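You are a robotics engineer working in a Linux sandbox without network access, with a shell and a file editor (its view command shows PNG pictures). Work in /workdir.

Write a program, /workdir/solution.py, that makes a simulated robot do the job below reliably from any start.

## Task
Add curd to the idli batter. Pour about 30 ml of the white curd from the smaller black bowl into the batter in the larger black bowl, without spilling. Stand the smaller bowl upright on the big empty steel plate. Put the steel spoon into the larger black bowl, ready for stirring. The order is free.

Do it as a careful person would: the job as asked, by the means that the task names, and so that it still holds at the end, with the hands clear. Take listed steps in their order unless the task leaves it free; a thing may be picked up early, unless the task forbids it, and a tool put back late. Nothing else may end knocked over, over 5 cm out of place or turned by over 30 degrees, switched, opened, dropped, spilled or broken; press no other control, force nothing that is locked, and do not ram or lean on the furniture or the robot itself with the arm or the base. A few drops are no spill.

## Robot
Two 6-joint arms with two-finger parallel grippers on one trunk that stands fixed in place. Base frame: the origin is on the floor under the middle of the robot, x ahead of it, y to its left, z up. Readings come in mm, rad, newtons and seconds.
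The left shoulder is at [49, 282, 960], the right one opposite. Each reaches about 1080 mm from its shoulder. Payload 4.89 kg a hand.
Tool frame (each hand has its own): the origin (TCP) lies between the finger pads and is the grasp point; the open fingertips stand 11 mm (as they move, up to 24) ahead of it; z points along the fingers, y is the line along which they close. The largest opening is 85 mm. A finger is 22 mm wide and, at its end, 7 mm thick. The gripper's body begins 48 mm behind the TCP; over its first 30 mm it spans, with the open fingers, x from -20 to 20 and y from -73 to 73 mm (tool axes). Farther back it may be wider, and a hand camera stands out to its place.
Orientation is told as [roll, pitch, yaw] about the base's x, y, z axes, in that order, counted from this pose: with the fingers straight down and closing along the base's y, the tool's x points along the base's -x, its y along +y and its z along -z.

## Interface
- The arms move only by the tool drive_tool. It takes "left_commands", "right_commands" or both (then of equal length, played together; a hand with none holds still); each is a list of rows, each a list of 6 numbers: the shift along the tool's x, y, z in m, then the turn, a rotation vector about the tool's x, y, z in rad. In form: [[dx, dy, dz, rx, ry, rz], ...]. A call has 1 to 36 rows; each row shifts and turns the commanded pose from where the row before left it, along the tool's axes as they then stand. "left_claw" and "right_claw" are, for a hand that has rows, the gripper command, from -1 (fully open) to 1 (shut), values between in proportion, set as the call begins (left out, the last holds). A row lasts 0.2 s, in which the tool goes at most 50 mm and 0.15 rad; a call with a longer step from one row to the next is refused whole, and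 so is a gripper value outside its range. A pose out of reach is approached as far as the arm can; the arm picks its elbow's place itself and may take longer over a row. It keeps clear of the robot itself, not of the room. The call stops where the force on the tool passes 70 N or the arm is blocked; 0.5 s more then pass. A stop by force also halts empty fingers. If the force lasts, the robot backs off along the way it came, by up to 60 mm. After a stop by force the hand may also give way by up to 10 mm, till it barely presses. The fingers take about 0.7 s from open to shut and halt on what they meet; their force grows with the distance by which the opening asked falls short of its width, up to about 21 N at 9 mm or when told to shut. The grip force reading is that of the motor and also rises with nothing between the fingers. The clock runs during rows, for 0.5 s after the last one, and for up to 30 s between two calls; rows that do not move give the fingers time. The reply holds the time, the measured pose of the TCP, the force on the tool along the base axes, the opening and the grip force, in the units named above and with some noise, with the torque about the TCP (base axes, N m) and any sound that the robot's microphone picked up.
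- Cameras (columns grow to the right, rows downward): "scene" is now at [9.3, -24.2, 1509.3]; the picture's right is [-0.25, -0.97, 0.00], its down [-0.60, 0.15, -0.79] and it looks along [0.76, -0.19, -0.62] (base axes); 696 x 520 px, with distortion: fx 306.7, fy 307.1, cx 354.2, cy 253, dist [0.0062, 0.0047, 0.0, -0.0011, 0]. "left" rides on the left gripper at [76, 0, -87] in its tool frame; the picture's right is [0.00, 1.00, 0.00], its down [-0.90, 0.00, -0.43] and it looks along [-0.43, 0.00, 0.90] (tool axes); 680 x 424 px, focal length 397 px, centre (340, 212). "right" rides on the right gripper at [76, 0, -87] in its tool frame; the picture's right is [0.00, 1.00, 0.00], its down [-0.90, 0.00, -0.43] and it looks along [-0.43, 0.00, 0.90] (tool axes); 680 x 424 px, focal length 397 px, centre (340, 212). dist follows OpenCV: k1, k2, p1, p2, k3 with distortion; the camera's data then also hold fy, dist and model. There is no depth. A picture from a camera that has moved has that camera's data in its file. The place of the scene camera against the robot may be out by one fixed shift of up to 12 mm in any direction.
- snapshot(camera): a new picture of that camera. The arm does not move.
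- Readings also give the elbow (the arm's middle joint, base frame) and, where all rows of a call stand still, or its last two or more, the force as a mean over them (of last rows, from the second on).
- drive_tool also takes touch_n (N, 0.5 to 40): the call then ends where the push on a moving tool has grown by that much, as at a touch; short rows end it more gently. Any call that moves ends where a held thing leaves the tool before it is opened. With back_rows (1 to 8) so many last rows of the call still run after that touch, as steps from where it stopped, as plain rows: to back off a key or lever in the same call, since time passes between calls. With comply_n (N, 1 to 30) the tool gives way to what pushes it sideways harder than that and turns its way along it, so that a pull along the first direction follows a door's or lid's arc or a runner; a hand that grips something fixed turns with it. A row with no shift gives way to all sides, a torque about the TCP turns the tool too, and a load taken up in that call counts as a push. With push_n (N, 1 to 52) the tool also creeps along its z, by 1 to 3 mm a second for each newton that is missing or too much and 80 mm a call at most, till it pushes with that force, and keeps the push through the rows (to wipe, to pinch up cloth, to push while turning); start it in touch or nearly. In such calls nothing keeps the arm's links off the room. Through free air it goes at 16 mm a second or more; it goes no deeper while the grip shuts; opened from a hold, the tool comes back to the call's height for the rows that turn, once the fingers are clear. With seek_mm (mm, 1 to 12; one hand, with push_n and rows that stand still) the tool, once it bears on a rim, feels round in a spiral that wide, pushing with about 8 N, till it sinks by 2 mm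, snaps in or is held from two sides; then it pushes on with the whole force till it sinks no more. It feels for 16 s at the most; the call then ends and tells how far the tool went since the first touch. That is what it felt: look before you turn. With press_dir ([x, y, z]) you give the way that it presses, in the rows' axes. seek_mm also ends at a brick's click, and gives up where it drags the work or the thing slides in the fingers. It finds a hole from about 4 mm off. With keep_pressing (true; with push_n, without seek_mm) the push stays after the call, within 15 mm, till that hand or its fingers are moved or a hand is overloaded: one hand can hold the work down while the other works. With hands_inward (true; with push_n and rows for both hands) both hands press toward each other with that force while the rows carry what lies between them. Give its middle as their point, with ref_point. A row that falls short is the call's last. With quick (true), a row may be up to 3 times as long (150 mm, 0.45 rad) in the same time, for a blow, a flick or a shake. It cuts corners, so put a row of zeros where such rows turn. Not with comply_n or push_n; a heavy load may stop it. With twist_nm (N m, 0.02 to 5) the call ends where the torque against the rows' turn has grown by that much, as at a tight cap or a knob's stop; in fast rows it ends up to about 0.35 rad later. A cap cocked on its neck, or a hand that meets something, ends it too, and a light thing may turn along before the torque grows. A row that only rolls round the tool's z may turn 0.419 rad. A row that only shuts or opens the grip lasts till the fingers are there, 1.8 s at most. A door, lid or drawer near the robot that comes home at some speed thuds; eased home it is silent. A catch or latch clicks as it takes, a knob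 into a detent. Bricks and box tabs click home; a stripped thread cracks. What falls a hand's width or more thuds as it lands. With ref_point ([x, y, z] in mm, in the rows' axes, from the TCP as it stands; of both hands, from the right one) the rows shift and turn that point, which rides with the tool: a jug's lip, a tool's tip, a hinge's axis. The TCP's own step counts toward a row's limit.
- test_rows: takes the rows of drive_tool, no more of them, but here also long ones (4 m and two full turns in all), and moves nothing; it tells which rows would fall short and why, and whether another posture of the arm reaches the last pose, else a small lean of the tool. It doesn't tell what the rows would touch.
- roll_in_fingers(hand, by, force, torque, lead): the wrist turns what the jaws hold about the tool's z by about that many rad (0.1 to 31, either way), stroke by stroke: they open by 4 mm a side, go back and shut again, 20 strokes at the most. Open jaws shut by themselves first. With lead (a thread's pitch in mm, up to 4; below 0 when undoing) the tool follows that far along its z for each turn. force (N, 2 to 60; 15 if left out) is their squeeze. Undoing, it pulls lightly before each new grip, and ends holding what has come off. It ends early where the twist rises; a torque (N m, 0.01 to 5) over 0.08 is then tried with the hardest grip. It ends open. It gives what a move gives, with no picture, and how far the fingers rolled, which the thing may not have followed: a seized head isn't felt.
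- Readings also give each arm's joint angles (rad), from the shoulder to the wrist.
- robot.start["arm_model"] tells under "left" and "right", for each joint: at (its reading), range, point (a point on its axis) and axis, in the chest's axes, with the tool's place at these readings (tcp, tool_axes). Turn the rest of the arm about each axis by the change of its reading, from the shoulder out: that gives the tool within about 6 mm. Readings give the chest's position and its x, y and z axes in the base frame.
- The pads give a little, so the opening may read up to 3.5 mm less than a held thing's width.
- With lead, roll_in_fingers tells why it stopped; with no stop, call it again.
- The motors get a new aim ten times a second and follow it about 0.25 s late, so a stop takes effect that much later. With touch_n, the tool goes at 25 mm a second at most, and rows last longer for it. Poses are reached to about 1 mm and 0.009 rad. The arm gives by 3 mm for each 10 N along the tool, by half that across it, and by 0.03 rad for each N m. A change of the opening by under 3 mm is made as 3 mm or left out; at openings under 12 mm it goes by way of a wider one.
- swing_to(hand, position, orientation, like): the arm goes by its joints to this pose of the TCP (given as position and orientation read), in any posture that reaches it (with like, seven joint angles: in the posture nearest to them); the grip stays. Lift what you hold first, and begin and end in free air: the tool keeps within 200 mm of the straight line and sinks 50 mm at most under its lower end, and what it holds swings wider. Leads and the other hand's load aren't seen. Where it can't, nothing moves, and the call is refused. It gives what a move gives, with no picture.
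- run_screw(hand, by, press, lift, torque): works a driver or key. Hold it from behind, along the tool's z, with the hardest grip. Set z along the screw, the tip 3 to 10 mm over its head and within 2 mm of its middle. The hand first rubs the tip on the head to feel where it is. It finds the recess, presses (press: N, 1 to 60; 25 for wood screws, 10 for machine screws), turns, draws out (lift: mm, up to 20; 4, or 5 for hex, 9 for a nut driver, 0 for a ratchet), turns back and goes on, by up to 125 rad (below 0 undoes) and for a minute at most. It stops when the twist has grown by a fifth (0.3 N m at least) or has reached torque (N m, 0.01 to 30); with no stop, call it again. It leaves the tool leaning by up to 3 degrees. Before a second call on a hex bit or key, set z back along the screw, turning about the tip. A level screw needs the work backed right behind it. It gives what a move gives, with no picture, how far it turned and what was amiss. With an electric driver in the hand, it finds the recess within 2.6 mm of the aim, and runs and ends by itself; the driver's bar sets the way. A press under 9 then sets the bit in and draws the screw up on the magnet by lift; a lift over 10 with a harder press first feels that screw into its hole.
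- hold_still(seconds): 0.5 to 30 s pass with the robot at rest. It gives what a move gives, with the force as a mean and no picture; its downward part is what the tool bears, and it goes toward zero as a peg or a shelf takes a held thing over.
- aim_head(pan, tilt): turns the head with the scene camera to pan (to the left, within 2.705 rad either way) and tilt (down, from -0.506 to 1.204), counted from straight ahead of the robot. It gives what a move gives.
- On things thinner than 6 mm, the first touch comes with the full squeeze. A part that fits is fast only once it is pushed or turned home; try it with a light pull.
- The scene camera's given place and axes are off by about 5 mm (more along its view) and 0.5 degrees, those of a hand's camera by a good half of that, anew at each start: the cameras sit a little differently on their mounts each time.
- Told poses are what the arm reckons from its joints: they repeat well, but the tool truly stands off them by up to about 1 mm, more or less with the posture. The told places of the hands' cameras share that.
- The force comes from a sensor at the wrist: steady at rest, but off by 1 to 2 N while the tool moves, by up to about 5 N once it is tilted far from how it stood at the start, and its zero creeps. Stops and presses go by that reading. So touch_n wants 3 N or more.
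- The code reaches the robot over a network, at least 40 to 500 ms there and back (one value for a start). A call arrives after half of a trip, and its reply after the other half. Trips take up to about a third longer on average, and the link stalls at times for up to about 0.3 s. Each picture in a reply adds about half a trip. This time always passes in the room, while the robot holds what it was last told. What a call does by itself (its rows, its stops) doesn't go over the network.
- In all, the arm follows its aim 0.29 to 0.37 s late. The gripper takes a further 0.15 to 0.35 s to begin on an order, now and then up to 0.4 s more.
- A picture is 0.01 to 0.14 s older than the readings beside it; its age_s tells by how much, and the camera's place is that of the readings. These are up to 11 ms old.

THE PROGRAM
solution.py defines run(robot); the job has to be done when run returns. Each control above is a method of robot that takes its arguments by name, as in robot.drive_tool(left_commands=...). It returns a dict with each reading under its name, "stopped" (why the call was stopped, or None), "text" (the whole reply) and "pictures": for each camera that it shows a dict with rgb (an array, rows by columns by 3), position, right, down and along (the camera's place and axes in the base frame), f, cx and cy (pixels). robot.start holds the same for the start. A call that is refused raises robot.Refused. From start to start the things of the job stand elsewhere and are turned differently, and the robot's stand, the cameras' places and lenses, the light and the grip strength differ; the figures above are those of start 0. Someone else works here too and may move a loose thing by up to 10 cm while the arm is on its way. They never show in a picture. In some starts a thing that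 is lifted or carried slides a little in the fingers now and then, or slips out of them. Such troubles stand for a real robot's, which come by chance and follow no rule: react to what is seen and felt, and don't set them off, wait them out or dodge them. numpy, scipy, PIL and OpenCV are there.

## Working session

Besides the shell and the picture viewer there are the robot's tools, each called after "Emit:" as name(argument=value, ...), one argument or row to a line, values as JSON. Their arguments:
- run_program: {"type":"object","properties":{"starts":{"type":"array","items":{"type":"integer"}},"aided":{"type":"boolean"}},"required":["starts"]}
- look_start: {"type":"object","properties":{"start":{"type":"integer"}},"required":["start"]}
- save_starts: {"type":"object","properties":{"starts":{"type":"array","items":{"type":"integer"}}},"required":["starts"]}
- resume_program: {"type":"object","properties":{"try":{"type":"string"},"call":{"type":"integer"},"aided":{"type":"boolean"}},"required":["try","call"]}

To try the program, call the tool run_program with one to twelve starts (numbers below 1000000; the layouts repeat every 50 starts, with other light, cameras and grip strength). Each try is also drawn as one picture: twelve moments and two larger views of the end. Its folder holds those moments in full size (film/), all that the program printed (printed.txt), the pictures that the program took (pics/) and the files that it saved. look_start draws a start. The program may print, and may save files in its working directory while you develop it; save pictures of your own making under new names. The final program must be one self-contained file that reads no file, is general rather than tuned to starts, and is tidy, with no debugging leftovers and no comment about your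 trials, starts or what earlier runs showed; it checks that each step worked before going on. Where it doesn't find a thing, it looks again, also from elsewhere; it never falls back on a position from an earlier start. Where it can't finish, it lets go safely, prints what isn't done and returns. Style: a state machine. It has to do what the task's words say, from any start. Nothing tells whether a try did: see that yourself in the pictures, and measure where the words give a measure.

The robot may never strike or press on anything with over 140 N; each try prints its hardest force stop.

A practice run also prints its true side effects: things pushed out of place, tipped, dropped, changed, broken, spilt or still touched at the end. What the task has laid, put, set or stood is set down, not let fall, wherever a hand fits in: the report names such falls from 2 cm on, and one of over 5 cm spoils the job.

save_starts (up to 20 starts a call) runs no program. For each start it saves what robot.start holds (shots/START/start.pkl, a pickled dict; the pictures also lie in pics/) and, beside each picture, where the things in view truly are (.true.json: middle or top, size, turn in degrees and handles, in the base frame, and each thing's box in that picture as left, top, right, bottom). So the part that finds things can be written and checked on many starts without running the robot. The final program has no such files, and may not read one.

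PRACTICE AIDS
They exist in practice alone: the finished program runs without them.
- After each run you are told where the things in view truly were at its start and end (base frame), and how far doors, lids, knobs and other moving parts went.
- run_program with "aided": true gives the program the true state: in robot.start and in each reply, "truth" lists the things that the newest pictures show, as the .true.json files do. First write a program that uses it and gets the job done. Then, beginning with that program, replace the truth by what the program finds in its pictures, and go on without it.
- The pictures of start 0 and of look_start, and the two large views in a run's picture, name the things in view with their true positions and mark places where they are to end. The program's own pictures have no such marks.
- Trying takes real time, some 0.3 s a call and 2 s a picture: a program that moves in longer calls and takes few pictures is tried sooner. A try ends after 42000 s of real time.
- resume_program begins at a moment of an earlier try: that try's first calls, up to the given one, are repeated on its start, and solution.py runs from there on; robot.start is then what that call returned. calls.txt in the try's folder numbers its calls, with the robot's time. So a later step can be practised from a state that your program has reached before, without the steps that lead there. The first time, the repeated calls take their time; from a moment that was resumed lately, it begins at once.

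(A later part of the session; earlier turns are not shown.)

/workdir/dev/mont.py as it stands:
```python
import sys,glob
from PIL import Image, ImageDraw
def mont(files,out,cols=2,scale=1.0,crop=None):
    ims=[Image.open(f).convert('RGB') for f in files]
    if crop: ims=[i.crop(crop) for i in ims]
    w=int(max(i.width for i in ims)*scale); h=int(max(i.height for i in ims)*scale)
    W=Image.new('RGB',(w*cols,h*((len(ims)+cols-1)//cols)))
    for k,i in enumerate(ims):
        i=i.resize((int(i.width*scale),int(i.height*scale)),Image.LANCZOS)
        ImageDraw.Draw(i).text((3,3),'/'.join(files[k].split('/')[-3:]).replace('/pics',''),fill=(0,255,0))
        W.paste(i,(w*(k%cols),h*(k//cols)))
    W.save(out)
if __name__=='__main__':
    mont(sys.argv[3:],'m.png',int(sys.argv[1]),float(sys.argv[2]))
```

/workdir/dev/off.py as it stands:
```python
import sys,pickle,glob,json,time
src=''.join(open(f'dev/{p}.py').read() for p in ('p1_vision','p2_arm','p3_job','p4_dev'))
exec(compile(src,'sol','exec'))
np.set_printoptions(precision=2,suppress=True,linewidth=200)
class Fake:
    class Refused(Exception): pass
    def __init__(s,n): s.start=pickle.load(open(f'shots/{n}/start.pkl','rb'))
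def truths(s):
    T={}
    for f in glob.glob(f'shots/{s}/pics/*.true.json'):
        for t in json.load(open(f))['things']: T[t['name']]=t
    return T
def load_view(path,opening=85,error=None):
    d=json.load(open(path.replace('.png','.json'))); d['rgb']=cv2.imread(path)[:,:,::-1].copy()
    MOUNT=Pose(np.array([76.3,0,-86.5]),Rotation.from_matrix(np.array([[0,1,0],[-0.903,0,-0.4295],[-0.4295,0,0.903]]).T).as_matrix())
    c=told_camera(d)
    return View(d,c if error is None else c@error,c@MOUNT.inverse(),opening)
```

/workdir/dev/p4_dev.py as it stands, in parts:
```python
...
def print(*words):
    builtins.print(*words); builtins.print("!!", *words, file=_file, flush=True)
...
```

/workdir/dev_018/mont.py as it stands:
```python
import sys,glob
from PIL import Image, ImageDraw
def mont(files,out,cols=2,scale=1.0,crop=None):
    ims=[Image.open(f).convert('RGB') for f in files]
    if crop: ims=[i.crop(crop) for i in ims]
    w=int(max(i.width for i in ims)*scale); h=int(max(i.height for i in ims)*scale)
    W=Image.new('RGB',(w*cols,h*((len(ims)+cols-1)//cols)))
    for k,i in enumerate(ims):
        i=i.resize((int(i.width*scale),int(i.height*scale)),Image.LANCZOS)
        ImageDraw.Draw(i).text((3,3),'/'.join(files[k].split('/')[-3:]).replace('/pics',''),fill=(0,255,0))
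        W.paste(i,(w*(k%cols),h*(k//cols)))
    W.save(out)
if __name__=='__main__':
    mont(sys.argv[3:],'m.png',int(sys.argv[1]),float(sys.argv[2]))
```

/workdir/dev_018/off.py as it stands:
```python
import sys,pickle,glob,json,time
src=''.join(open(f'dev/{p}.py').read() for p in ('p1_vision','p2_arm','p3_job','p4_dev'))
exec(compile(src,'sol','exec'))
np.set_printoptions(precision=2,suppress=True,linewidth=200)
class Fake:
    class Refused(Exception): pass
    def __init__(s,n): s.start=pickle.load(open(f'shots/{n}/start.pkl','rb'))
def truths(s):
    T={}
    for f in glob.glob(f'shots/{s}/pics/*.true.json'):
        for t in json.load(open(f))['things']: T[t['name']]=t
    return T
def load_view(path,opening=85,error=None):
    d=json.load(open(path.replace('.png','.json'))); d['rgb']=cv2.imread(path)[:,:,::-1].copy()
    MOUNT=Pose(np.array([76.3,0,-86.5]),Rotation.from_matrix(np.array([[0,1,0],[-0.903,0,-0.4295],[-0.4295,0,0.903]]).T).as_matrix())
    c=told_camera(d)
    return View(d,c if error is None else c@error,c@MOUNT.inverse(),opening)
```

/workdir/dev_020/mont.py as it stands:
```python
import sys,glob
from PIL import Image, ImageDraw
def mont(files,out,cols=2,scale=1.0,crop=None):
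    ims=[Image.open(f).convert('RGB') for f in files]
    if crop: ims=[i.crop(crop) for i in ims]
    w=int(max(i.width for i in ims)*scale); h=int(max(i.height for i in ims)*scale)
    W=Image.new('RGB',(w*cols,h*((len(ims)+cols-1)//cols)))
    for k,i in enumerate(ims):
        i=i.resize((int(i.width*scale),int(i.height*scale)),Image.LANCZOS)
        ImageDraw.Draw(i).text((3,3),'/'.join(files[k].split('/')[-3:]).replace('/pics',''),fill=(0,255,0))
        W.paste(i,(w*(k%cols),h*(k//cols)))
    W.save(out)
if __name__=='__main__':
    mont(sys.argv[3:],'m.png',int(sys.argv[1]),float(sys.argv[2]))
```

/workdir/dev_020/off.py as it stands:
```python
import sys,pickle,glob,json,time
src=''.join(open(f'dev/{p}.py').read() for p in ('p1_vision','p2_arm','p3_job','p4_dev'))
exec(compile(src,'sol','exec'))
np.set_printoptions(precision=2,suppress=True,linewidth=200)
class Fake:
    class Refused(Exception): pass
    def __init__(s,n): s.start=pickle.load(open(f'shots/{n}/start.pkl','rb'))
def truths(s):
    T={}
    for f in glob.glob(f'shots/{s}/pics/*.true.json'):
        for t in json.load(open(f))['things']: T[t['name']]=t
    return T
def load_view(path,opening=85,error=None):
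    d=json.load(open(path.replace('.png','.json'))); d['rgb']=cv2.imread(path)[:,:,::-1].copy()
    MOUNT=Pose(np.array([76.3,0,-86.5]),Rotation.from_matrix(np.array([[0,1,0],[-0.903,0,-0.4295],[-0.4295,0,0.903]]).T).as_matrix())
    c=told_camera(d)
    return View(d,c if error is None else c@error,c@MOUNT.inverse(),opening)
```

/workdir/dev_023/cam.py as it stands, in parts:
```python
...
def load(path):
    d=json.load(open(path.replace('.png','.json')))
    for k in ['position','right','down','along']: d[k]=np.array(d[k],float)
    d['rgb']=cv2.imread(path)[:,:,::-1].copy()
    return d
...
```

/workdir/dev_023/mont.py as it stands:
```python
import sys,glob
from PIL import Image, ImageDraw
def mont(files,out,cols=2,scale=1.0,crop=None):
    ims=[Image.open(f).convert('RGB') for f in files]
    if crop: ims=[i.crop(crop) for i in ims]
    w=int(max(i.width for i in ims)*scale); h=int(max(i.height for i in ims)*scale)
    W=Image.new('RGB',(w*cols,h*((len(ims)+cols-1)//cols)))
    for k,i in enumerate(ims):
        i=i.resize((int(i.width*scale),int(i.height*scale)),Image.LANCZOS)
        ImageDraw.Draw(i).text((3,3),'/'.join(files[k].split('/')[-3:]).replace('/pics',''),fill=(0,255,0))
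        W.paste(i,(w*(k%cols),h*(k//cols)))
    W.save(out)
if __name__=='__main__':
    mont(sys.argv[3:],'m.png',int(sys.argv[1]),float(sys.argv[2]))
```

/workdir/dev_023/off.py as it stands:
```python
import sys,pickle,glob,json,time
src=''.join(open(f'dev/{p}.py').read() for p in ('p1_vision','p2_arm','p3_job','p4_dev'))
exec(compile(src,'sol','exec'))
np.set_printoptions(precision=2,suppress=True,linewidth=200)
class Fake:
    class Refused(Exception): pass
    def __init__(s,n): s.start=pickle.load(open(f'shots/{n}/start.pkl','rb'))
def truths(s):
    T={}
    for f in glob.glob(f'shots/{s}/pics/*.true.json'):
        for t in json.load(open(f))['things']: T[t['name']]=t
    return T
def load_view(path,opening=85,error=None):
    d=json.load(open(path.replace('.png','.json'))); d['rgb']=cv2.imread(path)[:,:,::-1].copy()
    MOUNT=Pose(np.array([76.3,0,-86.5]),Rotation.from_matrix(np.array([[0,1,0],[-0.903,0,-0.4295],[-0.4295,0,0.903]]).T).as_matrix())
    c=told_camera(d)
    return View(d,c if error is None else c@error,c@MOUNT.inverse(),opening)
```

Emit:
run_program(
  starts=[33,34,35,36,37,38],
  aided=false,
)

```text
start 33: the program ran to its end; ended at 147 s after 65 calls; force stops 0; side effects: none; picture: runs/034_start33/film.png
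truly, at the start (base frame, mm): small black bowl middle [904.0, 301.0, 890.0], turned -167.0 degrees; large black bowl middle [840.0, 172.0, 894.0], turned -93.0 degrees; large steel plate middle [675.0, -140.0, 880.0], turned -90.0 degrees; steel spoon middle [669.0, 221.0, 872.0], turned 175.0 degrees; long spoon middle [693.0, 414.0, 880.0], turned -142.0 degrees; drink stirrer middle [698.0, 419.0, 884.0], turned 179.0 degrees; long spoon middle [698.0, 444.0, 870.0], turned -163.0 degrees; long spoon middle [693.0, 468.0, 880.0], turned 152.0 degrees
truly, at the end (base frame, mm): small black bowl middle [674.0, -144.0, 894.0], turned 131.0 degrees; large black bowl middle [840.0, 172.0, 894.0], turned -93.0 degrees; large steel plate middle [675.0, -140.0, 880.0], turned -90.0 degrees; steel spoon middle [826.0, 133.0, 911.0], turned 69.0 degrees; long spoon middle [693.0, 414.0, 880.0], turned -142.0 degrees; drink stirrer middle [698.0, 419.0, 884.0], turned 179.0 degrees; long spoon middle [698.0, 444.0, 870.0], turned -163.0 degrees; long spoon middle [693.0, 468.0, 880.0], turned 152.0 degrees
About 31 ml of curd have been poured.

start 34: the program ran to its end; ended at 162 s after 65 calls; force stops 0; side effects: none; picture: runs/034_start34/film.png
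truly, at the start (base frame, mm): small black bowl middle [850.0, 223.0, 890.0], turned -157.0 degrees; large black bowl middle [705.0, 218.0, 894.0], turned 94.0 degrees; large steel plate middle [625.0, -140.0, 880.0], turned -90.0 degrees; steel spoon middle [576.0, 210.0, 872.0], turned -115.0 degrees; long spoon middle [643.0, 414.0, 880.0], turned -142.0 degrees; drink stirrer middle [648.0, 419.0, 884.0], turned 179.0 degrees; long spoon middle [643.0, 468.0, 880.0], turned 152.0 degrees; long spoon middle [648.0, 444.0, 870.0], turned -163.0 degrees; long spoon middle [642.0, 498.0, 880.0], turned 164.0 degrees; long spoon middle [691.0, 419.0, 875.0], turned -21.0 degrees; long spoon middle [652.0, 483.0, 861.0], turned -161.0 degrees; drink stirrer middle [702.0, 468.0, 898.0], turned 11.0 degrees; long spoon middle [692.0, 448.0, 874.0], turned -29.0 degrees; long spoon middle [697.0, 507.0, 880.0], turned 28.0 degrees; cutlery caddy middle [670.0, 478.0, 834.0], turned -90.0 degrees
truly, at the end (base frame, mm): small black bowl middle [626.0, -140.0, 894.0], turned 163.0 degrees; large black bowl middle [705.0, 218.0, 894.0], turned 94.0 degrees; large steel plate middle [625.0, -140.0, 880.0], turned -90.0 degrees; steel spoon middle [663.0, 218.0, 911.0], turned 1.0 degrees; long spoon middle [643.0, 414.0, 880.0], turned -142.0 degrees; drink stirrer middle [648.0, 419.0, 884.0], turned 179.0 degrees; long spoon middle [643.0, 468.0, 880.0], turned 152.0 degrees; long spoon middle [648.0, 444.0, 870.0], turned -163.0 degrees; long spoon middle [642.0, 498.0, 880.0], turned 164.0 degrees; long spoon middle [691.0, 419.0, 875.0], turned -21.0 degrees; long spoon middle [652.0, 483.0, 861.0], turned -161.0 degrees; drink stirrer middle [702.0, 468.0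, 898.0], turned 11.0 degrees; long spoon middle [692.0, 448.0, 874.0], turned -29.0 degrees; long spoon middle [697.0, 507.0, 880.0], turned 28.0 degrees; cutlery caddy middle [670.0, 478.0, 834.0], turned -90.0 degrees
About 30 ml of curd have been poured.

start 35: the program ran to its end; ended at 196 s after 80 calls; force stops 0; side effects: none; picture: runs/034_start35/film.png
truly, at the start (base frame, mm): small black bowl middle [835.0, 233.0, 890.0], turned -86.0 degrees; large black bowl middle [740.0, 122.0, 894.0], turned -93.0 degrees; large steel plate middle [575.0, -190.0, 880.0], turned -90.0 degrees; steel spoon middle [580.0, 147.0, 872.0], turned -97.0 degrees; long spoon middle [593.0, 364.0, 880.0], turned -142.0 degrees; drink stirrer middle [598.0, 369.0, 884.0], turned 179.0 degrees; long spoon middle [593.0, 418.0, 880.0], turned 152.0 degrees; long spoon middle [598.0, 394.0, 870.0], turned -163.0 degrees; long spoon middle [641.0, 369.0, 875.0], turned -21.0 degrees; long spoon middle [592.0, 448.0, 880.0], turned 164.0 degrees; drink stirrer middle [652.0, 418.0, 898.0], turned 11.0 degrees; long spoon middle [642.0, 398.0, 874.0], turned -29.0 degrees; long spoon middle [602.0, 433.0, 861.0], turned -161.0 degrees; long spoon middle [647.0, 456.0, 880.0], turned 28.0 degrees; green chilli middle [705.0, -86.0, 891.0], turned 83.0 degrees; green chilli middle [712.0, -98.0, 884.0], turned 176.0 degrees
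truly, at the end (base frame, mm): small black bowl middle [578.0, -195.0, 894.0], turned -95.0 degrees; large black bowl middle [740.0, 122.0, 894.0], turned -93.0 degrees; large steel plate middle [575.0, -190.0, 880.0], turned -90.0 degrees; steel spoon middle [699.0, 107.0, 912.0], turned 21.0 degrees; long spoon middle [593.0, 364.0, 880.0], turned -142.0 degrees; drink stirrer middle [598.0, 369.0, 884.0], turned 179.0 degrees; long spoon middle [593.0, 418.0, 880.0], turned 152.0 degrees; long spoon middle [598.0, 394.0, 870.0], turned -163.0 degrees; long spoon middle [641.0, 369.0, 875.0], turned -21.0 degrees; long spoon middle [592.0, 448.0, 880.0], turned 164.0 degrees; drink stirrer middle [652.0, 418.0, 898.0], turned 11.0 degrees; long spoon middle [642.0, 398.0, 874.0], turned -29.0 degrees; long spoon middle [602.0, 433.0, 861.0], turned -161.0 degrees; long spoon middle [647.0, 456.0, 880.0], turned 28.0 degrees; cutlery caddy middle [620.0, 428.0, 834.0], turned -90.0 degrees; small spoon middle [597.0, 480.0, 823.0], turned -179.0 degrees
About 33 ml of curd have been poured.
grip_spoon: the left hand did not get where it should (stopped in row 4 (left hand): the held thing left the tool; the commanded pose is now the measured one)

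start 36: the program ran to its end; ended at 185 s after 90 calls; force stops 0; side effects: none; picture: runs/034_start36/film.png
truly, at the start (base frame, mm): small black bowl middle [885.0, 283.0, 890.0], turned -86.0 degrees; large black bowl middle [735.0, 210.0, 894.0], turned -102.0 degrees; large steel plate middle [625.0, -140.0, 880.0], turned -90.0 degrees; steel spoon middle [576.0, 228.0, 872.0], turned 123.0 degrees; long spoon middle [643.0, 414.0, 880.0], turned -142.0 degrees; drink stirrer middle [648.0, 419.0, 884.0], turned 179.0 degrees; long spoon middle [643.0, 468.0, 880.0], turned 152.0 degrees; long spoon middle [648.0, 444.0, 870.0], turned -163.0 degrees; long spoon middle [642.0, 498.0, 880.0], turned 164.0 degrees; long spoon middle [691.0, 419.0, 875.0], turned -21.0 degrees; long spoon middle [652.0, 483.0, 861.0], turned -161.0 degrees; drink stirrer middle [702.0, 468.0, 898.0], turned 11.0 degrees; long spoon middle [692.0, 448.0, 874.0], turned -29.0 degrees; long spoon middle [697.0, 506.0, 880.0], turned 28.0 degrees; cutlery caddy middle [670.0, 478.0, 834.0], turned -90.0 degrees; small spoon middle [647.0, 530.0, 823.0], turned -179.0 degrees
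truly, at the end (base frame, mm): small black bowl middle [624.0, -142.0, 894.0], turned -85.0 degrees; large black bowl middle [735.0, 210.0, 894.0], turned -102.0 degrees; large steel plate middle [625.0, -140.0, 880.0], turned -90.0 degrees; steel spoon middle [695.0, 194.0, 910.0], turned 22.0 degrees; long spoon middle [643.0, 414.0, 880.0], turned -142.0 degrees; drink stirrer middle [648.0, 419.0, 884.0], turned 179.0 degrees; long spoon middle [643.0, 468.0, 880.0], turned 152.0 degrees; long spoon middle [648.0, 444.0, 870.0], turned -163.0 degrees; long spoon middle [642.0, 498.0, 880.0], turned 164.0 degrees; long spoon middle [691.0, 419.0, 875.0], turned -21.0 degrees; long spoon middle [652.0, 483.0, 861.0], turned -161.0 degrees; drink stirrer middle [702.0, 468.0, 898.0], turned 11.0 degrees; long spoon middle [692.0, 448.0, 874.0], turned -29.0 degrees; long spoon middle [697.0, 506.0, 880.0], turned 28.0 degrees; cutlery caddy middle [670.0, 478.0, 834.0], turned -90.0 degrees; small spoon middle [647.0, 530.0, 823.0], turned -179.0 degrees
pour: the small bowl has slid toward the fingertips
put_back: the held thing found no proper ground
put_back: the held thing has left the fingers
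About 28 ml of curd have been poured.

start 37: the program ran to its end; ended at 165 s after 75 calls; force stops 0; side effects: none; picture: runs/034_start37/film.png
truly, at the start (base frame, mm): small black bowl middle [794.0, 252.0, 890.0], turned -101.0 degrees; large black bowl middle [840.0, 122.0, 894.0], turned -93.0 degrees; large steel plate middle [675.0, -190.0, 880.0], turned -90.0 degrees; steel spoon middle [590.0, 168.0, 872.0], turned 77.0 degrees; long spoon middle [693.0, 364.0, 880.0], turned -142.0 degrees; drink stirrer middle [698.0, 369.0, 884.0], turned 179.0 degrees; long spoon middle [698.0, 394.0, 870.0], turned -163.0 degrees; long spoon middle [693.0, 418.0, 880.0], turned 152.0 degrees; long spoon middle [692.0, 448.0, 880.0], turned 164.0 degrees; long spoon middle [741.0, 369.0, 875.0], turned -21.0 degrees; long spoon middle [702.0, 433.0, 861.0], turned -161.0 degrees; drink stirrer middle [752.0, 418.0, 898.0], turned 11.0 degrees; long spoon middle [742.0, 398.0, 874.0], turned -29.0 degrees; long spoon middle [747.0, 456.0, 880.0], turned 28.0 degrees
truly, at the end (base frame, mm): small black bowl middle [677.0, -191.0, 894.0], turned -140.0 degrees; large black bowl middle [840.0, 122.0, 894.0], turned -93.0 degrees; large steel plate middle [675.0, -190.0, 880.0], turned -90.0 degrees; steel spoon middle [824.0, 81.0, 912.0], turned 69.0 degrees; long spoon middle [693.0, 364.0, 880.0], turned -142.0 degrees; drink stirrer middle [698.0, 369.0, 884.0], turned 179.0 degrees; long spoon middle [698.0, 394.0, 870.0], turned -163.0 degrees; long spoon middle [693.0, 418.0, 880.0], turned 152.0 degrees; long spoon middle [692.0, 448.0, 880.0], turned 164.0 degrees; long spoon middle [741.0, 369.0, 875.0], turned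 -21.0 degrees; long spoon middle [702.0, 433.0, 861.0], turned -161.0 degrees; drink stirrer middle [752.0, 418.0, 898.0], turned 11.0 degrees; long spoon middle [742.0, 398.0, 874.0], turned -29.0 degrees; long spoon middle [747.0, 456.0, 880.0], turned 28.0 degrees
About 31 ml of curd have been poured.
grip_spoon: the spoon is not under the fingers

start 38: the program ran to its end; ended at 338 s after 143 calls; force stops 0; side effects: none; picture: runs/034_start38/film.png
truly, at the start (base frame, mm): small black bowl middle [935.0, 233.0, 890.0], turned -86.0 degrees; large black bowl middle [840.0, 122.0, 894.0], turned -93.0 degrees; large steel plate middle [675.0, -190.0, 880.0], turned -90.0 degrees; steel spoon middle [698.0, 222.0, 872.0], turned 172.0 degrees; long spoon middle [693.0, 364.0, 880.0], turned -142.0 degrees; drink stirrer middle [698.0, 369.0, 884.0], turned 179.0 degrees; long spoon middle [693.0, 418.0, 880.0], turned 152.0 degrees; long spoon middle [698.0, 394.0, 870.0], turned -163.0 degrees; long spoon middle [692.0, 448.0, 880.0], turned 164.0 degrees; long spoon middle [702.0, 433.0, 861.0], turned -161.0 degrees; drink stirrer middle [752.0, 418.0, 898.0], turned 11.0 degrees
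truly, at the end (base frame, mm): small black bowl middle [676.0, -186.0, 894.0], turned -165.0 degrees; large black bowl middle [840.0, 122.0, 894.0], turned -93.0 degrees; large steel plate middle [675.0, -190.0, 880.0], turned -90.0 degrees; steel spoon middle [827.0, 83.0, 911.0], turned 70.0 degrees; long spoon middle [693.0, 364.0, 880.0], turned -142.0 degrees; drink stirrer middle [698.0, 369.0, 884.0], turned 179.0 degrees; long spoon middle [693.0, 418.0, 880.0], turned 152.0 degrees; long spoon middle [698.0, 394.0, 870.0], turned -163.0 degrees; long spoon middle [692.0, 448.0, 880.0], turned 164.0 degrees; long spoon middle [702.0, 433.0, 861.0], turned -161.0 degrees
lift_bowl: the left hand did not get where it should (stopped in row 5 (left hand): the held thing left the tool; the commanded pose is now the measured one)
About 3 ml of curd have been poured.
stand_bowl: the held thing found no proper ground
About 26 ml of curd have been poured.
```

```bash
cd /workdir && python3 dev/t_audit.py runs/034_start*; cat runs/034_start36/calls.txt | cut -c1-220 | sed -n 15,50p
```

```text
runs/034_start33 curd 87 left(plane) 51 slant 32 diff 36.1 batter rise 13.8
runs/034_start34 curd 79 left(plane) 43 slant 30 diff 35.4 batter rise 13.7
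runs/034_start35 curd 73 left(plane) 34 slant 33 diff 38.8 batter rise 14.3
runs/034_start36 curd 79 left(plane) 46 slant 31 diff 33.8 batter rise 14.0
runs/034_start37 curd 93 left(plane) 57 slant 31 diff 36.1 batter rise 13.9
runs/034_start38 curd 96 left(plane) 65 slant 27 diff 31.7 batter rise 14.0
15 33.6 s snapshot
16 35.2 s drive_tool
17 37.3 s drive_tool
18 37.4 s snapshot
19 38.8 s drive_tool
20 40.3 s drive_tool
21 40.4 s snapshot
22 42.4 s drive_tool
23 42.4 s snapshot
24 45.7 s drive_tool
25 45.8 s snapshot
26 47.4 s drive_tool
27 50.3 s drive_tool
28 50.4 s snapshot
29 58.4 s drive_tool
30 63.5 s hold_still
31 67.8 s drive_tool
32 70.4 s hold_still
33 70.5 s snapshot
34 74.0 s drive_tool
35 77.1 s drive_tool
36 83.2 s drive_tool
37 86.7 s drive_tool
38 86.8 s snapshot
39 90.4 s drive_tool
40 90.4 s snapshot
41 94.8 s drive_tool
42 94.8 s snapshot
43 98.8 s drive_tool
44 98.8 s snapshot
45 101.7 s drive_tool
46 101.8 s snapshot
47 104.7 s drive_tool
48 104.8 s snapshot
49 108.7 s drive_tool
50 108.8 s snapshot
```

View /workdir/m.png

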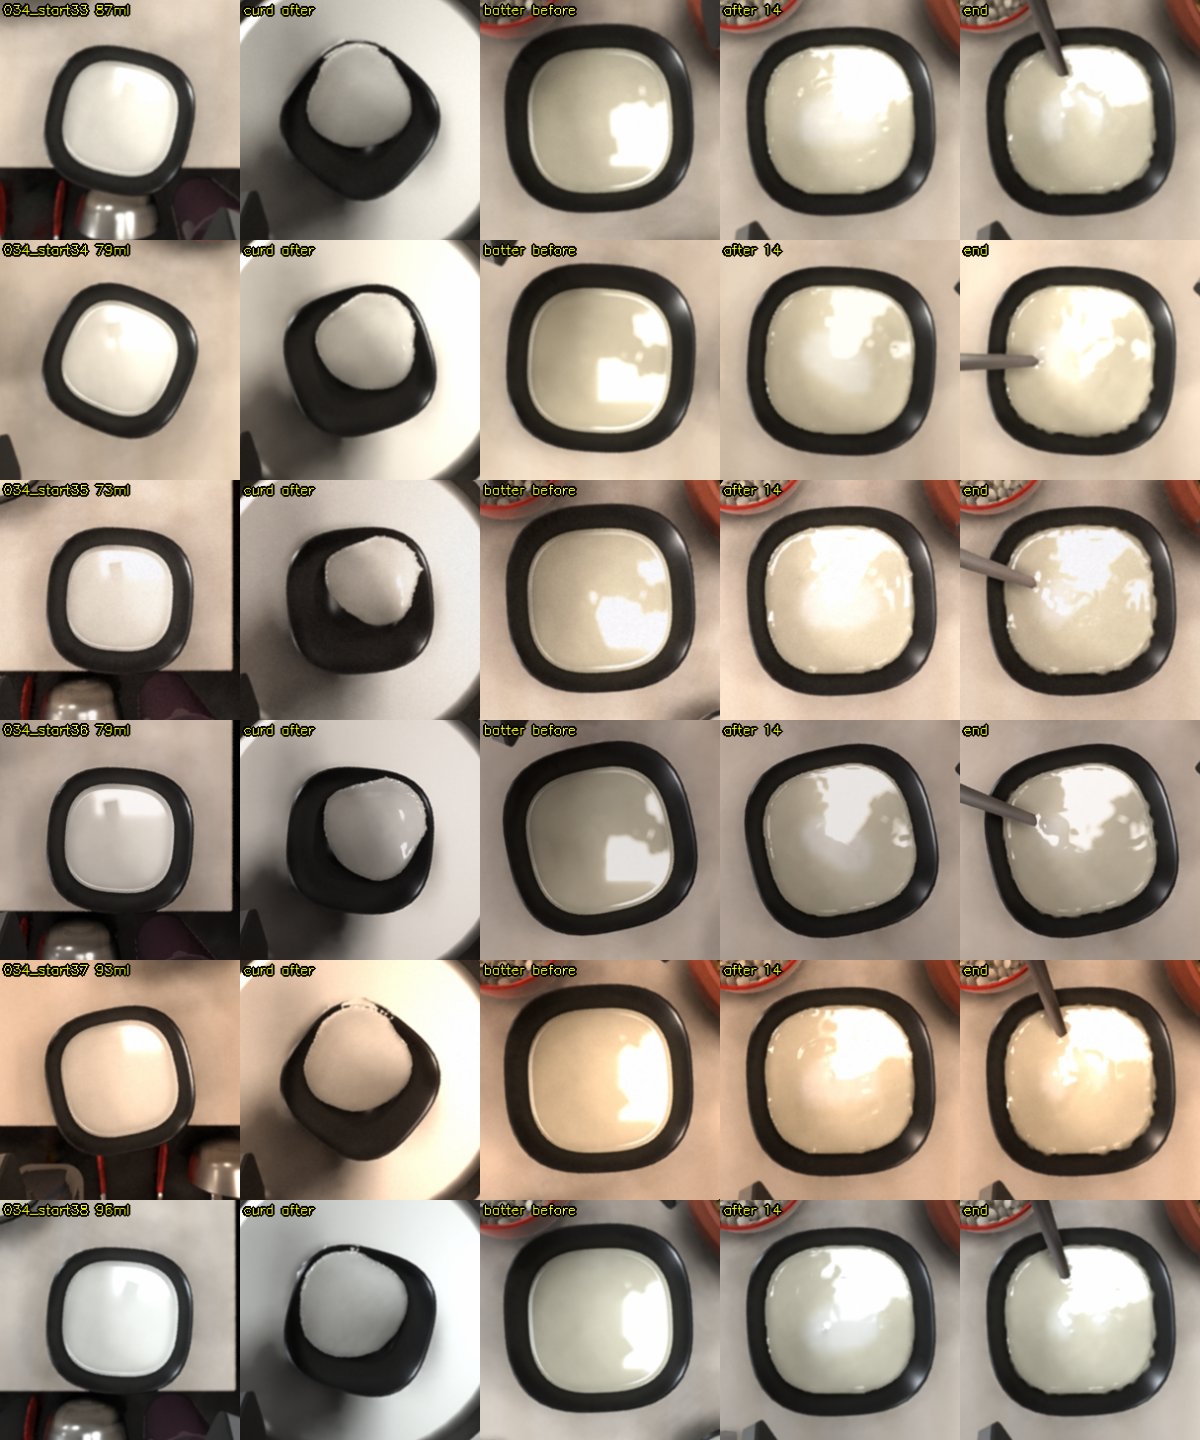

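View /workdir/runs/034_start36/film.png

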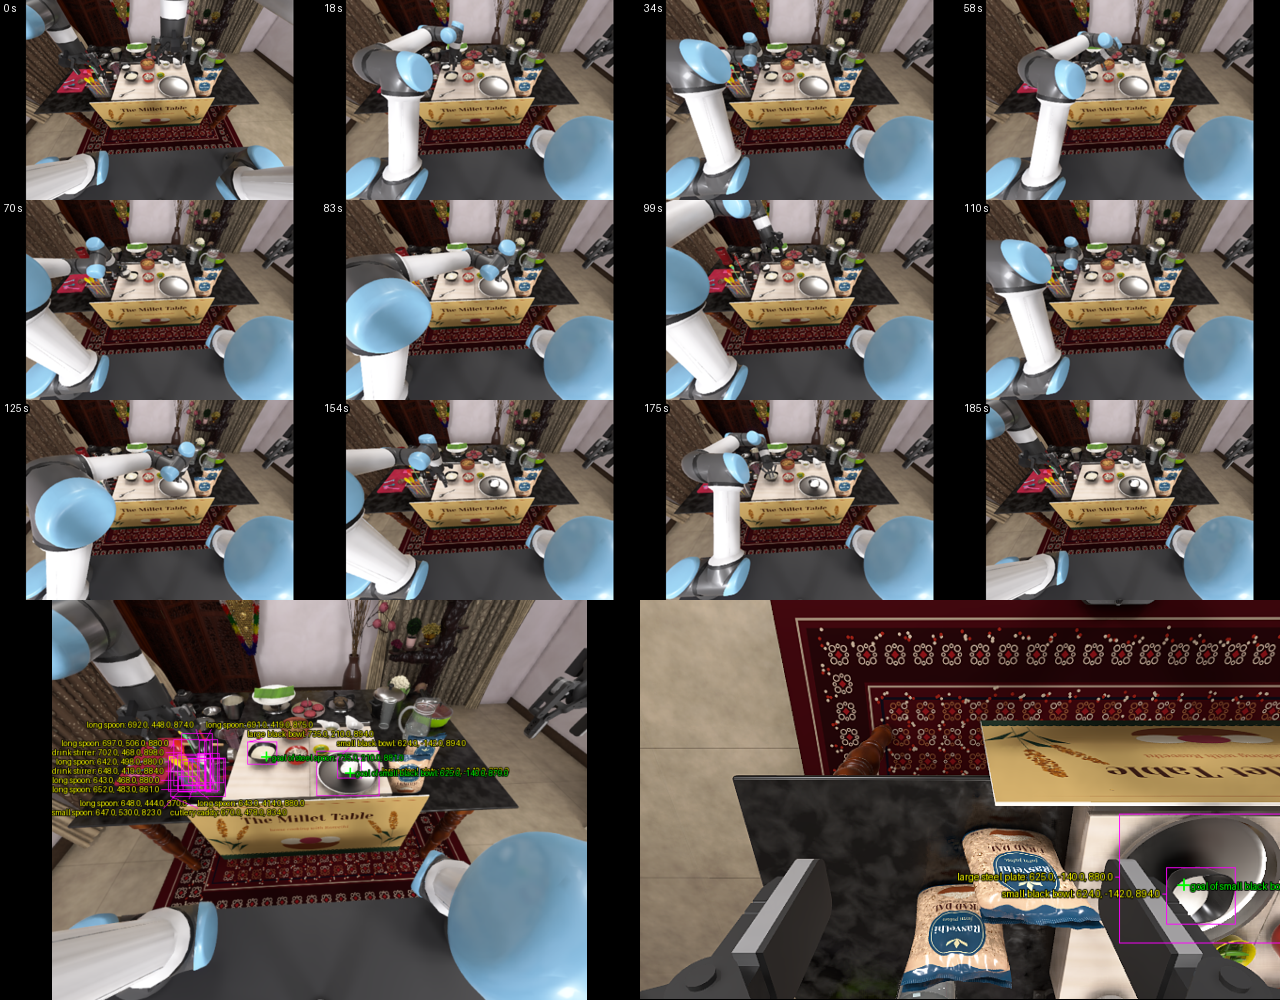

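```bash
cd /workdir && ls runs/034_start36 runs/034_start36/pics runs/034_start36/film | head -100; cat dev/off.py; cat dev/p4_dev.py; cat dev/p5_stage.py; cat dev/mk.sh
```

```text
runs/034_start36:
calls.txt
film
film.png
pics
printed.txt
solution.py

runs/034_start36/film:
00_0s.png
01_18s.png
02_34s.png
03_58s.png
04_70s.png
05_83s.png
06_99s.png
07_110s.png
08_125s.png
09_154s.png
10_175s.png
11_185s.png

runs/034_start36/pics:
000_left.json
000_left.png
000_right.json
000_right.png
000_scene.json
000_scene.png
004_left.json
004_left.png
006_left.json
006_left.png
009_left.json
009_left.png
011_left.json
011_left.png
014_left.json
014_left.png
016_left.json
016_left.png
019_left.json
019_left.png
022_left.json
022_left.png
026_left.json
026_left.png
028_left.json
028_left.png
031_left.json
031_left.png
034_left.json
034_left.png
042_left.json
042_left.png
049_left.json
049_left.png
052_left.json
052_left.png
054_left.json
054_left.png
057_left.json
057_left.png
059_left.json
059_left.png
062_left.json
062_left.png
064_left.json
064_left.png
068_left.json
068_left.png
071_left.json
071_left.png
074_left.json
074_left.png
076_left.json
076_left.png
085_left.json
085_left.png
088_left.json
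088_left.png
090_left.json
090_left.png
092_left.json
092_left.png
095_left.json
095_left.png
098_left.json
098_left.png
105_left.json
105_left.png
111_left.json
111_left.png
import sys,pickle,glob,json,time
src=''.join(open(f'dev/{p}.py').read() for p in ('p1_vision','p2_arm','p3_job','p4_dev'))
exec(compile(src,'sol','exec'))
np.set_printoptions(precision=2,suppress=True,linewidth=200)
class Fake:
    class Refused(Exception): pass
    def __init__(s,n): s.start=pickle.load(open(f'shots/{n}/start.pkl','rb'))
def truths(s):
    T={}
    for f in glob.glob(f'shots/{s}/pics/*.true.json'):
        for t in json.load(open(f))['things']: T[t['name']]=t
    return T
def load_view(path,opening=85,error=None):
    d=json.load(open(path.replace('.png','.json'))); d['rgb']=cv2.imread(path)[:,:,::-1].copy()
    MOUNT=Pose(np.array([76.3,0,-86.5]),Rotation.from_matrix(np.array([[0,1,0],[-0.903,0,-0.4295],[-0.4295,0,0.903]]).T).as_matrix())
    c=told_camera(d)
    return View(d,c if error is None else c@error,c@MOUNT.inverse(),opening)


import builtins, pickle
def truth(eye, name="small black bowl"):
    t = next((t for t in getattr(eye, "truth", None) or [] if t["name"] == name), None)
    return t and (t["centre"], t["tilt"])
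_records = []
def _look(self):
    reply = self.robot.snapshot(camera=self.arm.side); self.truth = reply.get("truth")
    picture = reply["pictures"][self.arm.side]
    told = told_camera(picture)
    return View(picture, told @ self.error, told @ self.mount.inverse(), self.arm.opening)
Eye.look = _look
def peek(job):
    job.eye.look()
    return truth(job.eye)
_file = open("log.txt", "w")
def log(*words):
    builtins.print(*(np.round(w, 2) if isinstance(w, (float, np.ndarray, np.floating)) else w for w in words), file=_file, flush=True)
    if any(k in str(words[0]) for k in ("POUR", "TOP", "curd", "SLID")) and not str(words[0]).endswith("]"):
        builtins.print(*(np.round(w, 2) if isinstance(w, (float, np.ndarray, np.floating)) else w for w in words))
def print(*words):
    builtins.print(*words); builtins.print("!!", *words, file=_file, flush=True)
_watch = Job.watch_bowl
def watch_bowl(self):
    before, d0 = self.held, self.depth()
    view = _watch(self)
    t = truth(self.eye)
    off = t and (view.tool.inverse()(np.array(t[0])) - self.held(UP * 22))
    log("   true off", off, t and t[1], "of", self.present_tilt() / DEG)
    if d0 - self.depth() > 2 or (t and abs(off[2]) > 3):
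        log("SLID", d0, self.depth(), off)
    _records.append(dict(camera=(view.camera.p, view.camera.R), tool=(view.tool.p, view.tool.R), before=(before.p, before.R), after=(self.held.p, self.held.R), truth=t, pinch=self.pinch, level=None if self.stirred else self.small.level, opening=self.arm.opening))
    pickle.dump(_records, open("held.pkl", "wb"))
    return view
Job.watch_bowl = watch_bowl
_locate = Job.locate_bowl
def locate_bowl(self, shape, last, yaw):
    bowl, view = _locate(self, shape, last, yaw)
    if bowl and shape == LARGE:
        self.first_level = getattr(self, "first_level", bowl.level)
        if self.stirred and self.handle_way is None: log("TOP VIEW ml", LARGE.millilitres(self.first_level, bowl.level))
    return bowl, view
Job.locate_bowl = locate_bowl

def _ml(self, low, high):
    a, b = self.inside(low), self.inside(high)
    return 3.476 * (a * a + a * b + b * b) / 3 * (high - low) / 1000
Shape.millilitres = _ml
_read = Arm.read
def read(self, reply):
    _read(self, reply)
    self.force, self.time = np.array(reply[f"{self.side}_contact_force"]), reply["t"]
Arm.read = read
def run(robot):
    job = Job(robot)
    job.open_tasks = [LAY]
    job.park(); job.find_batter()
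    job.park = lambda: job.next_task
    lay = job.lay_spoon
    todo = [18] if job.large.pose.p[0] < 760 else []
    def lay_spoon():
        if not todo:
            return lay()
        back = todo.pop(0)
        cost, job.way = job.best_rest(job.held)
        over = job.laying_poses(job.held, job.way)[0]
        job.carry(over.shifted(heading(job.way) * back))
        job.arm.grip(20); job.arm.wait(1); job.arm.grip(0)
        raise Trouble("STAGED DROP")
    job.lay_spoon = lay_spoon
    job.run()
cd /workdir; cat dev/p1_vision.py dev/p2_arm.py dev/p3_job.py dev/p4_dev.py > solution.py; python -c "import ast;ast.parse(open('solution.py').read())"; date
```

```bash
cd /workdir && P=runs/034_start36/pics; python3 dev/mont.py 3 0.7 $P/022_left.png $P/028_left.png $P/031_left.png $P/034_left.png $P/042_left.png $P/049_left.png $P/052_left.png $P/054_left.png $P/057_left.png $P/059_left.png $P/062_left.png $P/064_left.png; for k in 022 026 028 031 034 042 049 052 054 057 059 062 064 068; do python3 -c "
import json;d=json.load(open('$P/${k}_left.json'));print('$k',d['position'],{k:v for k,v in d.items() if k not in('position','right','down','along','f','cx','cy')})"; done
```

```text
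022 [811.0, 201.1, 996.1] {'age_s': 0.074}
026 [811.1, 202.3, 1007.0] {'age_s': 0.081}
028 [811.3, 202.4, 1074.8] {'age_s': 0.087}
031 [615.5, 199.7, 1080.4] {'age_s': 0.098}
034 [639.1, 154.5, 1063.2] {'age_s': 0.077}
042 [613.1, 200.9, 1068.0] {'age_s': 0.085}
049 [620.2, -162.4, 1111.2] {'age_s': 0.082}
052 [791.3, 153.7, 1265.3] {'age_s': 0.08}
054 [571.6, 157.4, 1264.2] {'age_s': 0.095}
057 [579.3, 67.8, 1266.1] {'age_s': 0.1}
059 [778.2, 162.0, 1265.5] {'age_s': 0.1}
062 [865.1, 262.0, 1111.8] {'age_s': 0.104}
064 [779.5, 199.2, 1035.8] {'age_s': 0.106}
068 [795.2, 201.9, 992.9] {'age_s': 0.08}
```

View /workdir/m.png

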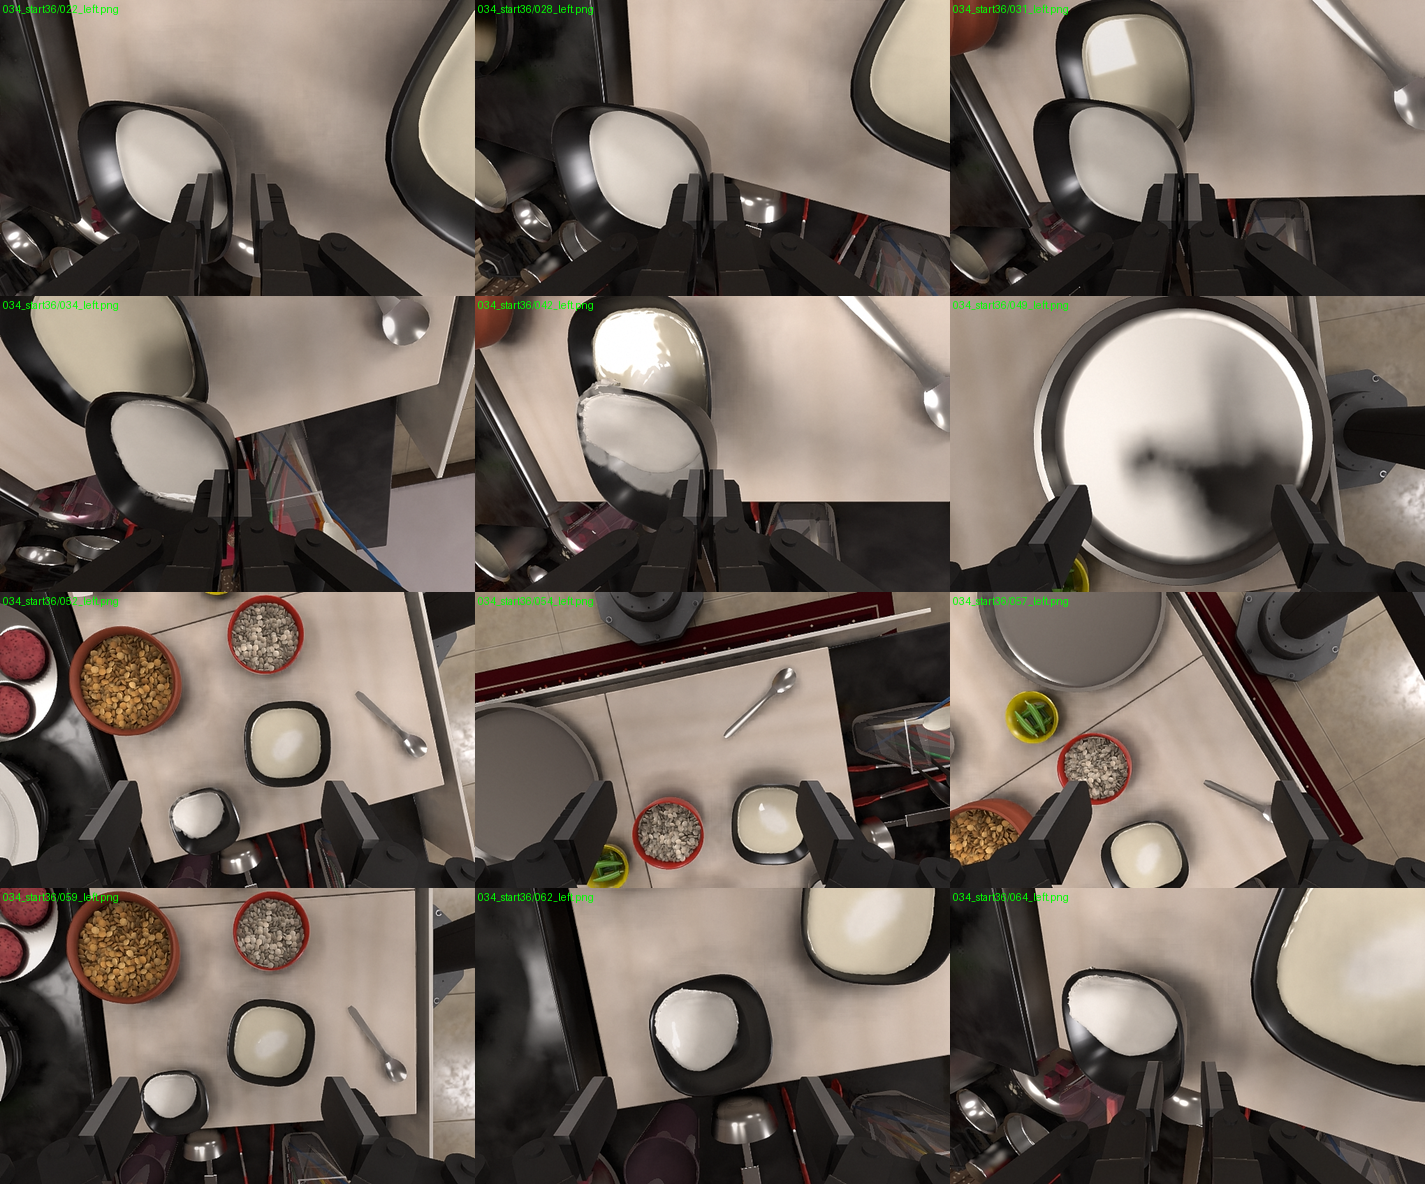

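```bash
cd /workdir && cat runs/034_start38/calls.txt | awk '{printf "%s:%s:%s  ", $1,$2,substr($4,1,2)}'; echo; P=runs/034_start38/pics; for f in $P/*_left.json; do python3 -c "
import json;d=json.load(open('$f'));print('$f'[-13:-10],d['position'],end=' | ')"; done
```

```text
1:3.4:dr  2:7.8:dr  3:8.1:sn  4:12.3:dr  5:12.8:sn  6:20.8:dr  7:21.1:sn  8:27.4:dr  9:27.6:sn  10:31.8:dr  11:32.0:sn  12:35.2:dr  13:35.5:sn  14:39.9:dr  15:40.1:sn  16:42.0:dr  17:44.4:dr  18:44.6:sn  19:46.5:dr  20:48.2:dr  21:48.4:sn  22:50.5:dr  23:59.5:dr  24:60.6:dr  25:60.9:sn  26:67.1:dr  27:67.3:sn  28:72.4:dr  29:72.6:sn  30:75.6:dr  31:75.8:sn  32:80.6:dr  33:80.9:sn  34:82.7:dr  35:85.1:dr  36:85.3:sn  37:86.9:dr  38:88.6:dr  39:88.8:sn  40:91.1:dr  41:91.3:sn  42:95.9:dr  43:96.2:sn  44:98.2:dr  45:101.3:dr  46:101.6:sn  47:105.1:dr  48:110.3:ho  49:113.4:dr  50:116.1:ho  51:116.4:sn  52:121.8:dr  53:122.1:sn  54:124.0:dr  55:127.5:dr  56:129.7:dr  57:131.2:dr  58:133.4:dr  59:138.3:dr  60:138.6:sn  61:141.3:dr  62:141.5:sn  63:149.6:dr  64:149.8:sn  65:156.0:dr  66:156.3:sn  67:160.5:dr  68:160.7:sn  69:166.4:dr  70:166.6:sn  71:168.5:dr  72:170.8:dr  73:171.0:sn  74:172.8:dr  75:174.5:dr  76:174.7:sn  77:177.0:dr  78:177.2:sn  79:182.6:dr  80:182.9:sn  81:184.9:dr  82:188.0:dr  83:188.3:sn  84:196.2:dr  85:201.4:ho  86:205.3:dr  87:208.0:ho  88:208.3:sn  89:213.9:dr  90:214.1:sn  91:216.0:dr  92:219.7:dr  93:222.6:dr  94:226.1:dr  95:227.7:dr  96:229.3:dr  97:231.4:dr  98:235.1:dr  99:235.3:sn  100:244.9:dr  101:247.2:dr  102:247.4:sn  103:249.3:dr  104:251.6:dr  105:251.9:sn  106:253.5:dr  107:255.2:dr  108:255.4:sn  109:257.7:dr  110:257.9:sn  111:259.8:dr  112:260.0:sn  113:261.9:dr  114:265.3:dr  115:268.2:dr  116:269.7:dr  117:271.8:dr  118:280.0:dr  119:282.9:dr  120:283.1:sn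  121:285.9:dr  122:286.2:sn  123:290.0:dr  124:290.3:sn  125:294.5:dr  126:294.8:sn  127:298.7:dr  128:298.9:sn  129:301.5:dr  130:305.0:dr  131:305.3:sn  132:306.6:dr  133:309.9:dr  134:311.6:dr  135:313.2:dr  136:318.4:dr  137:318.6:sn  138:321.6:dr  139:323.2:dr  140:325.3:dr  141:333.2:dr  142:333.4:sn  143:338.3:dr  
000 [396.4, 301.1, 1338.1] | 004 [609.1, -207.2, 1268.1] | 006 [788.7, 154.1, 1268.0] | 009 [855.0, 139.3, 1108.6] | 012 [689.5, 92.1, 1079.1] | 014 [789.8, 154.6, 1264.8] | 017 [941.8, 213.8, 1111.6] | 019 [842.4, 150.5, 1040.9] | 023 [860.7, 151.8, 998.9] | 027 [860.7, 152.2, 1009.7] | 032 [852.2, 138.3, 1111.2] | 035 [690.0, 91.5, 1081.7] | 038 [940.3, 212.6, 1110.4] | 040 [892.5, 206.8, 1111.1] | 043 [821.7, 128.4, 1035.2] | 046 [839.5, 134.0, 992.7] | 050 [839.3, 134.4, 1002.4] | 052 [838.6, 133.6, 1070.6] | 055 [733.1, 171.7, 1076.4] | 059 [731.5, 124.1, 1052.8] | 066 [733.5, 172.6, 1056.5] | 068 [582.1, -128.5, 1074.6] | 078 [682.4, -218.4, 1215.6] | 080 [671.6, -206.1, 1111.4] | 083 [854.0, 137.4, 1110.5] | 085 [689.9, 92.5, 1081.5] | 088 [669.9, -207.1, 1115.0] | 090 [577.7, -112.7, 1039.0] | 094 [582.0, -130.6, 996.5] | 097 [581.9, -130.7, 1006.2] | 099 [581.6, -130.6, 1073.9] | 102 [742.9, 187.8, 1075.1] | 105 [731.8, 141.2, 1054.4] | 112 [740.7, 191.4, 1060.0] | 114 [592.8, -113.1, 1075.1] | 125 [671.5, -207.4, 1114.7] | 129 [728.2, -80.8, 1039.4] | 132 [733.4, -98.0, 995.9] | 135 [732.6, -98.1, 1006.2] | 137 [732.8, -98.0, 1074.1] | 140 [730.3, -92.4, 1070.2] | 149 [682.4, -218.8, 1215.9] | 151 [672.5, -206.9, 1111.6] | 154 [830.9, 103.6, 1110.2] | 156 [573.4, 159.7, 1266.8] | 158 [622.3, 233.8, 1069.0] | 162 [636.2, 230.3, 989.1] | 169 [848.9, 145.1, 1041.8] | 174 [829.7, 103.2, 1111.3] | 
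```

```bash
cd /workdir && cat > solution.py <<'E'
def show(r):
    print(r["text"][:900])
    print([ (t["name"],t["centre"],t.get("tilt")) for t in r.get("truth") or [] if "small black" in t["name"]])
def run(robot):
    show(robot.start)
    show(robot.hold_still(seconds=1))
    r=robot.snapshot(camera="left"); show(r)
E
```

```text
(no output)
```

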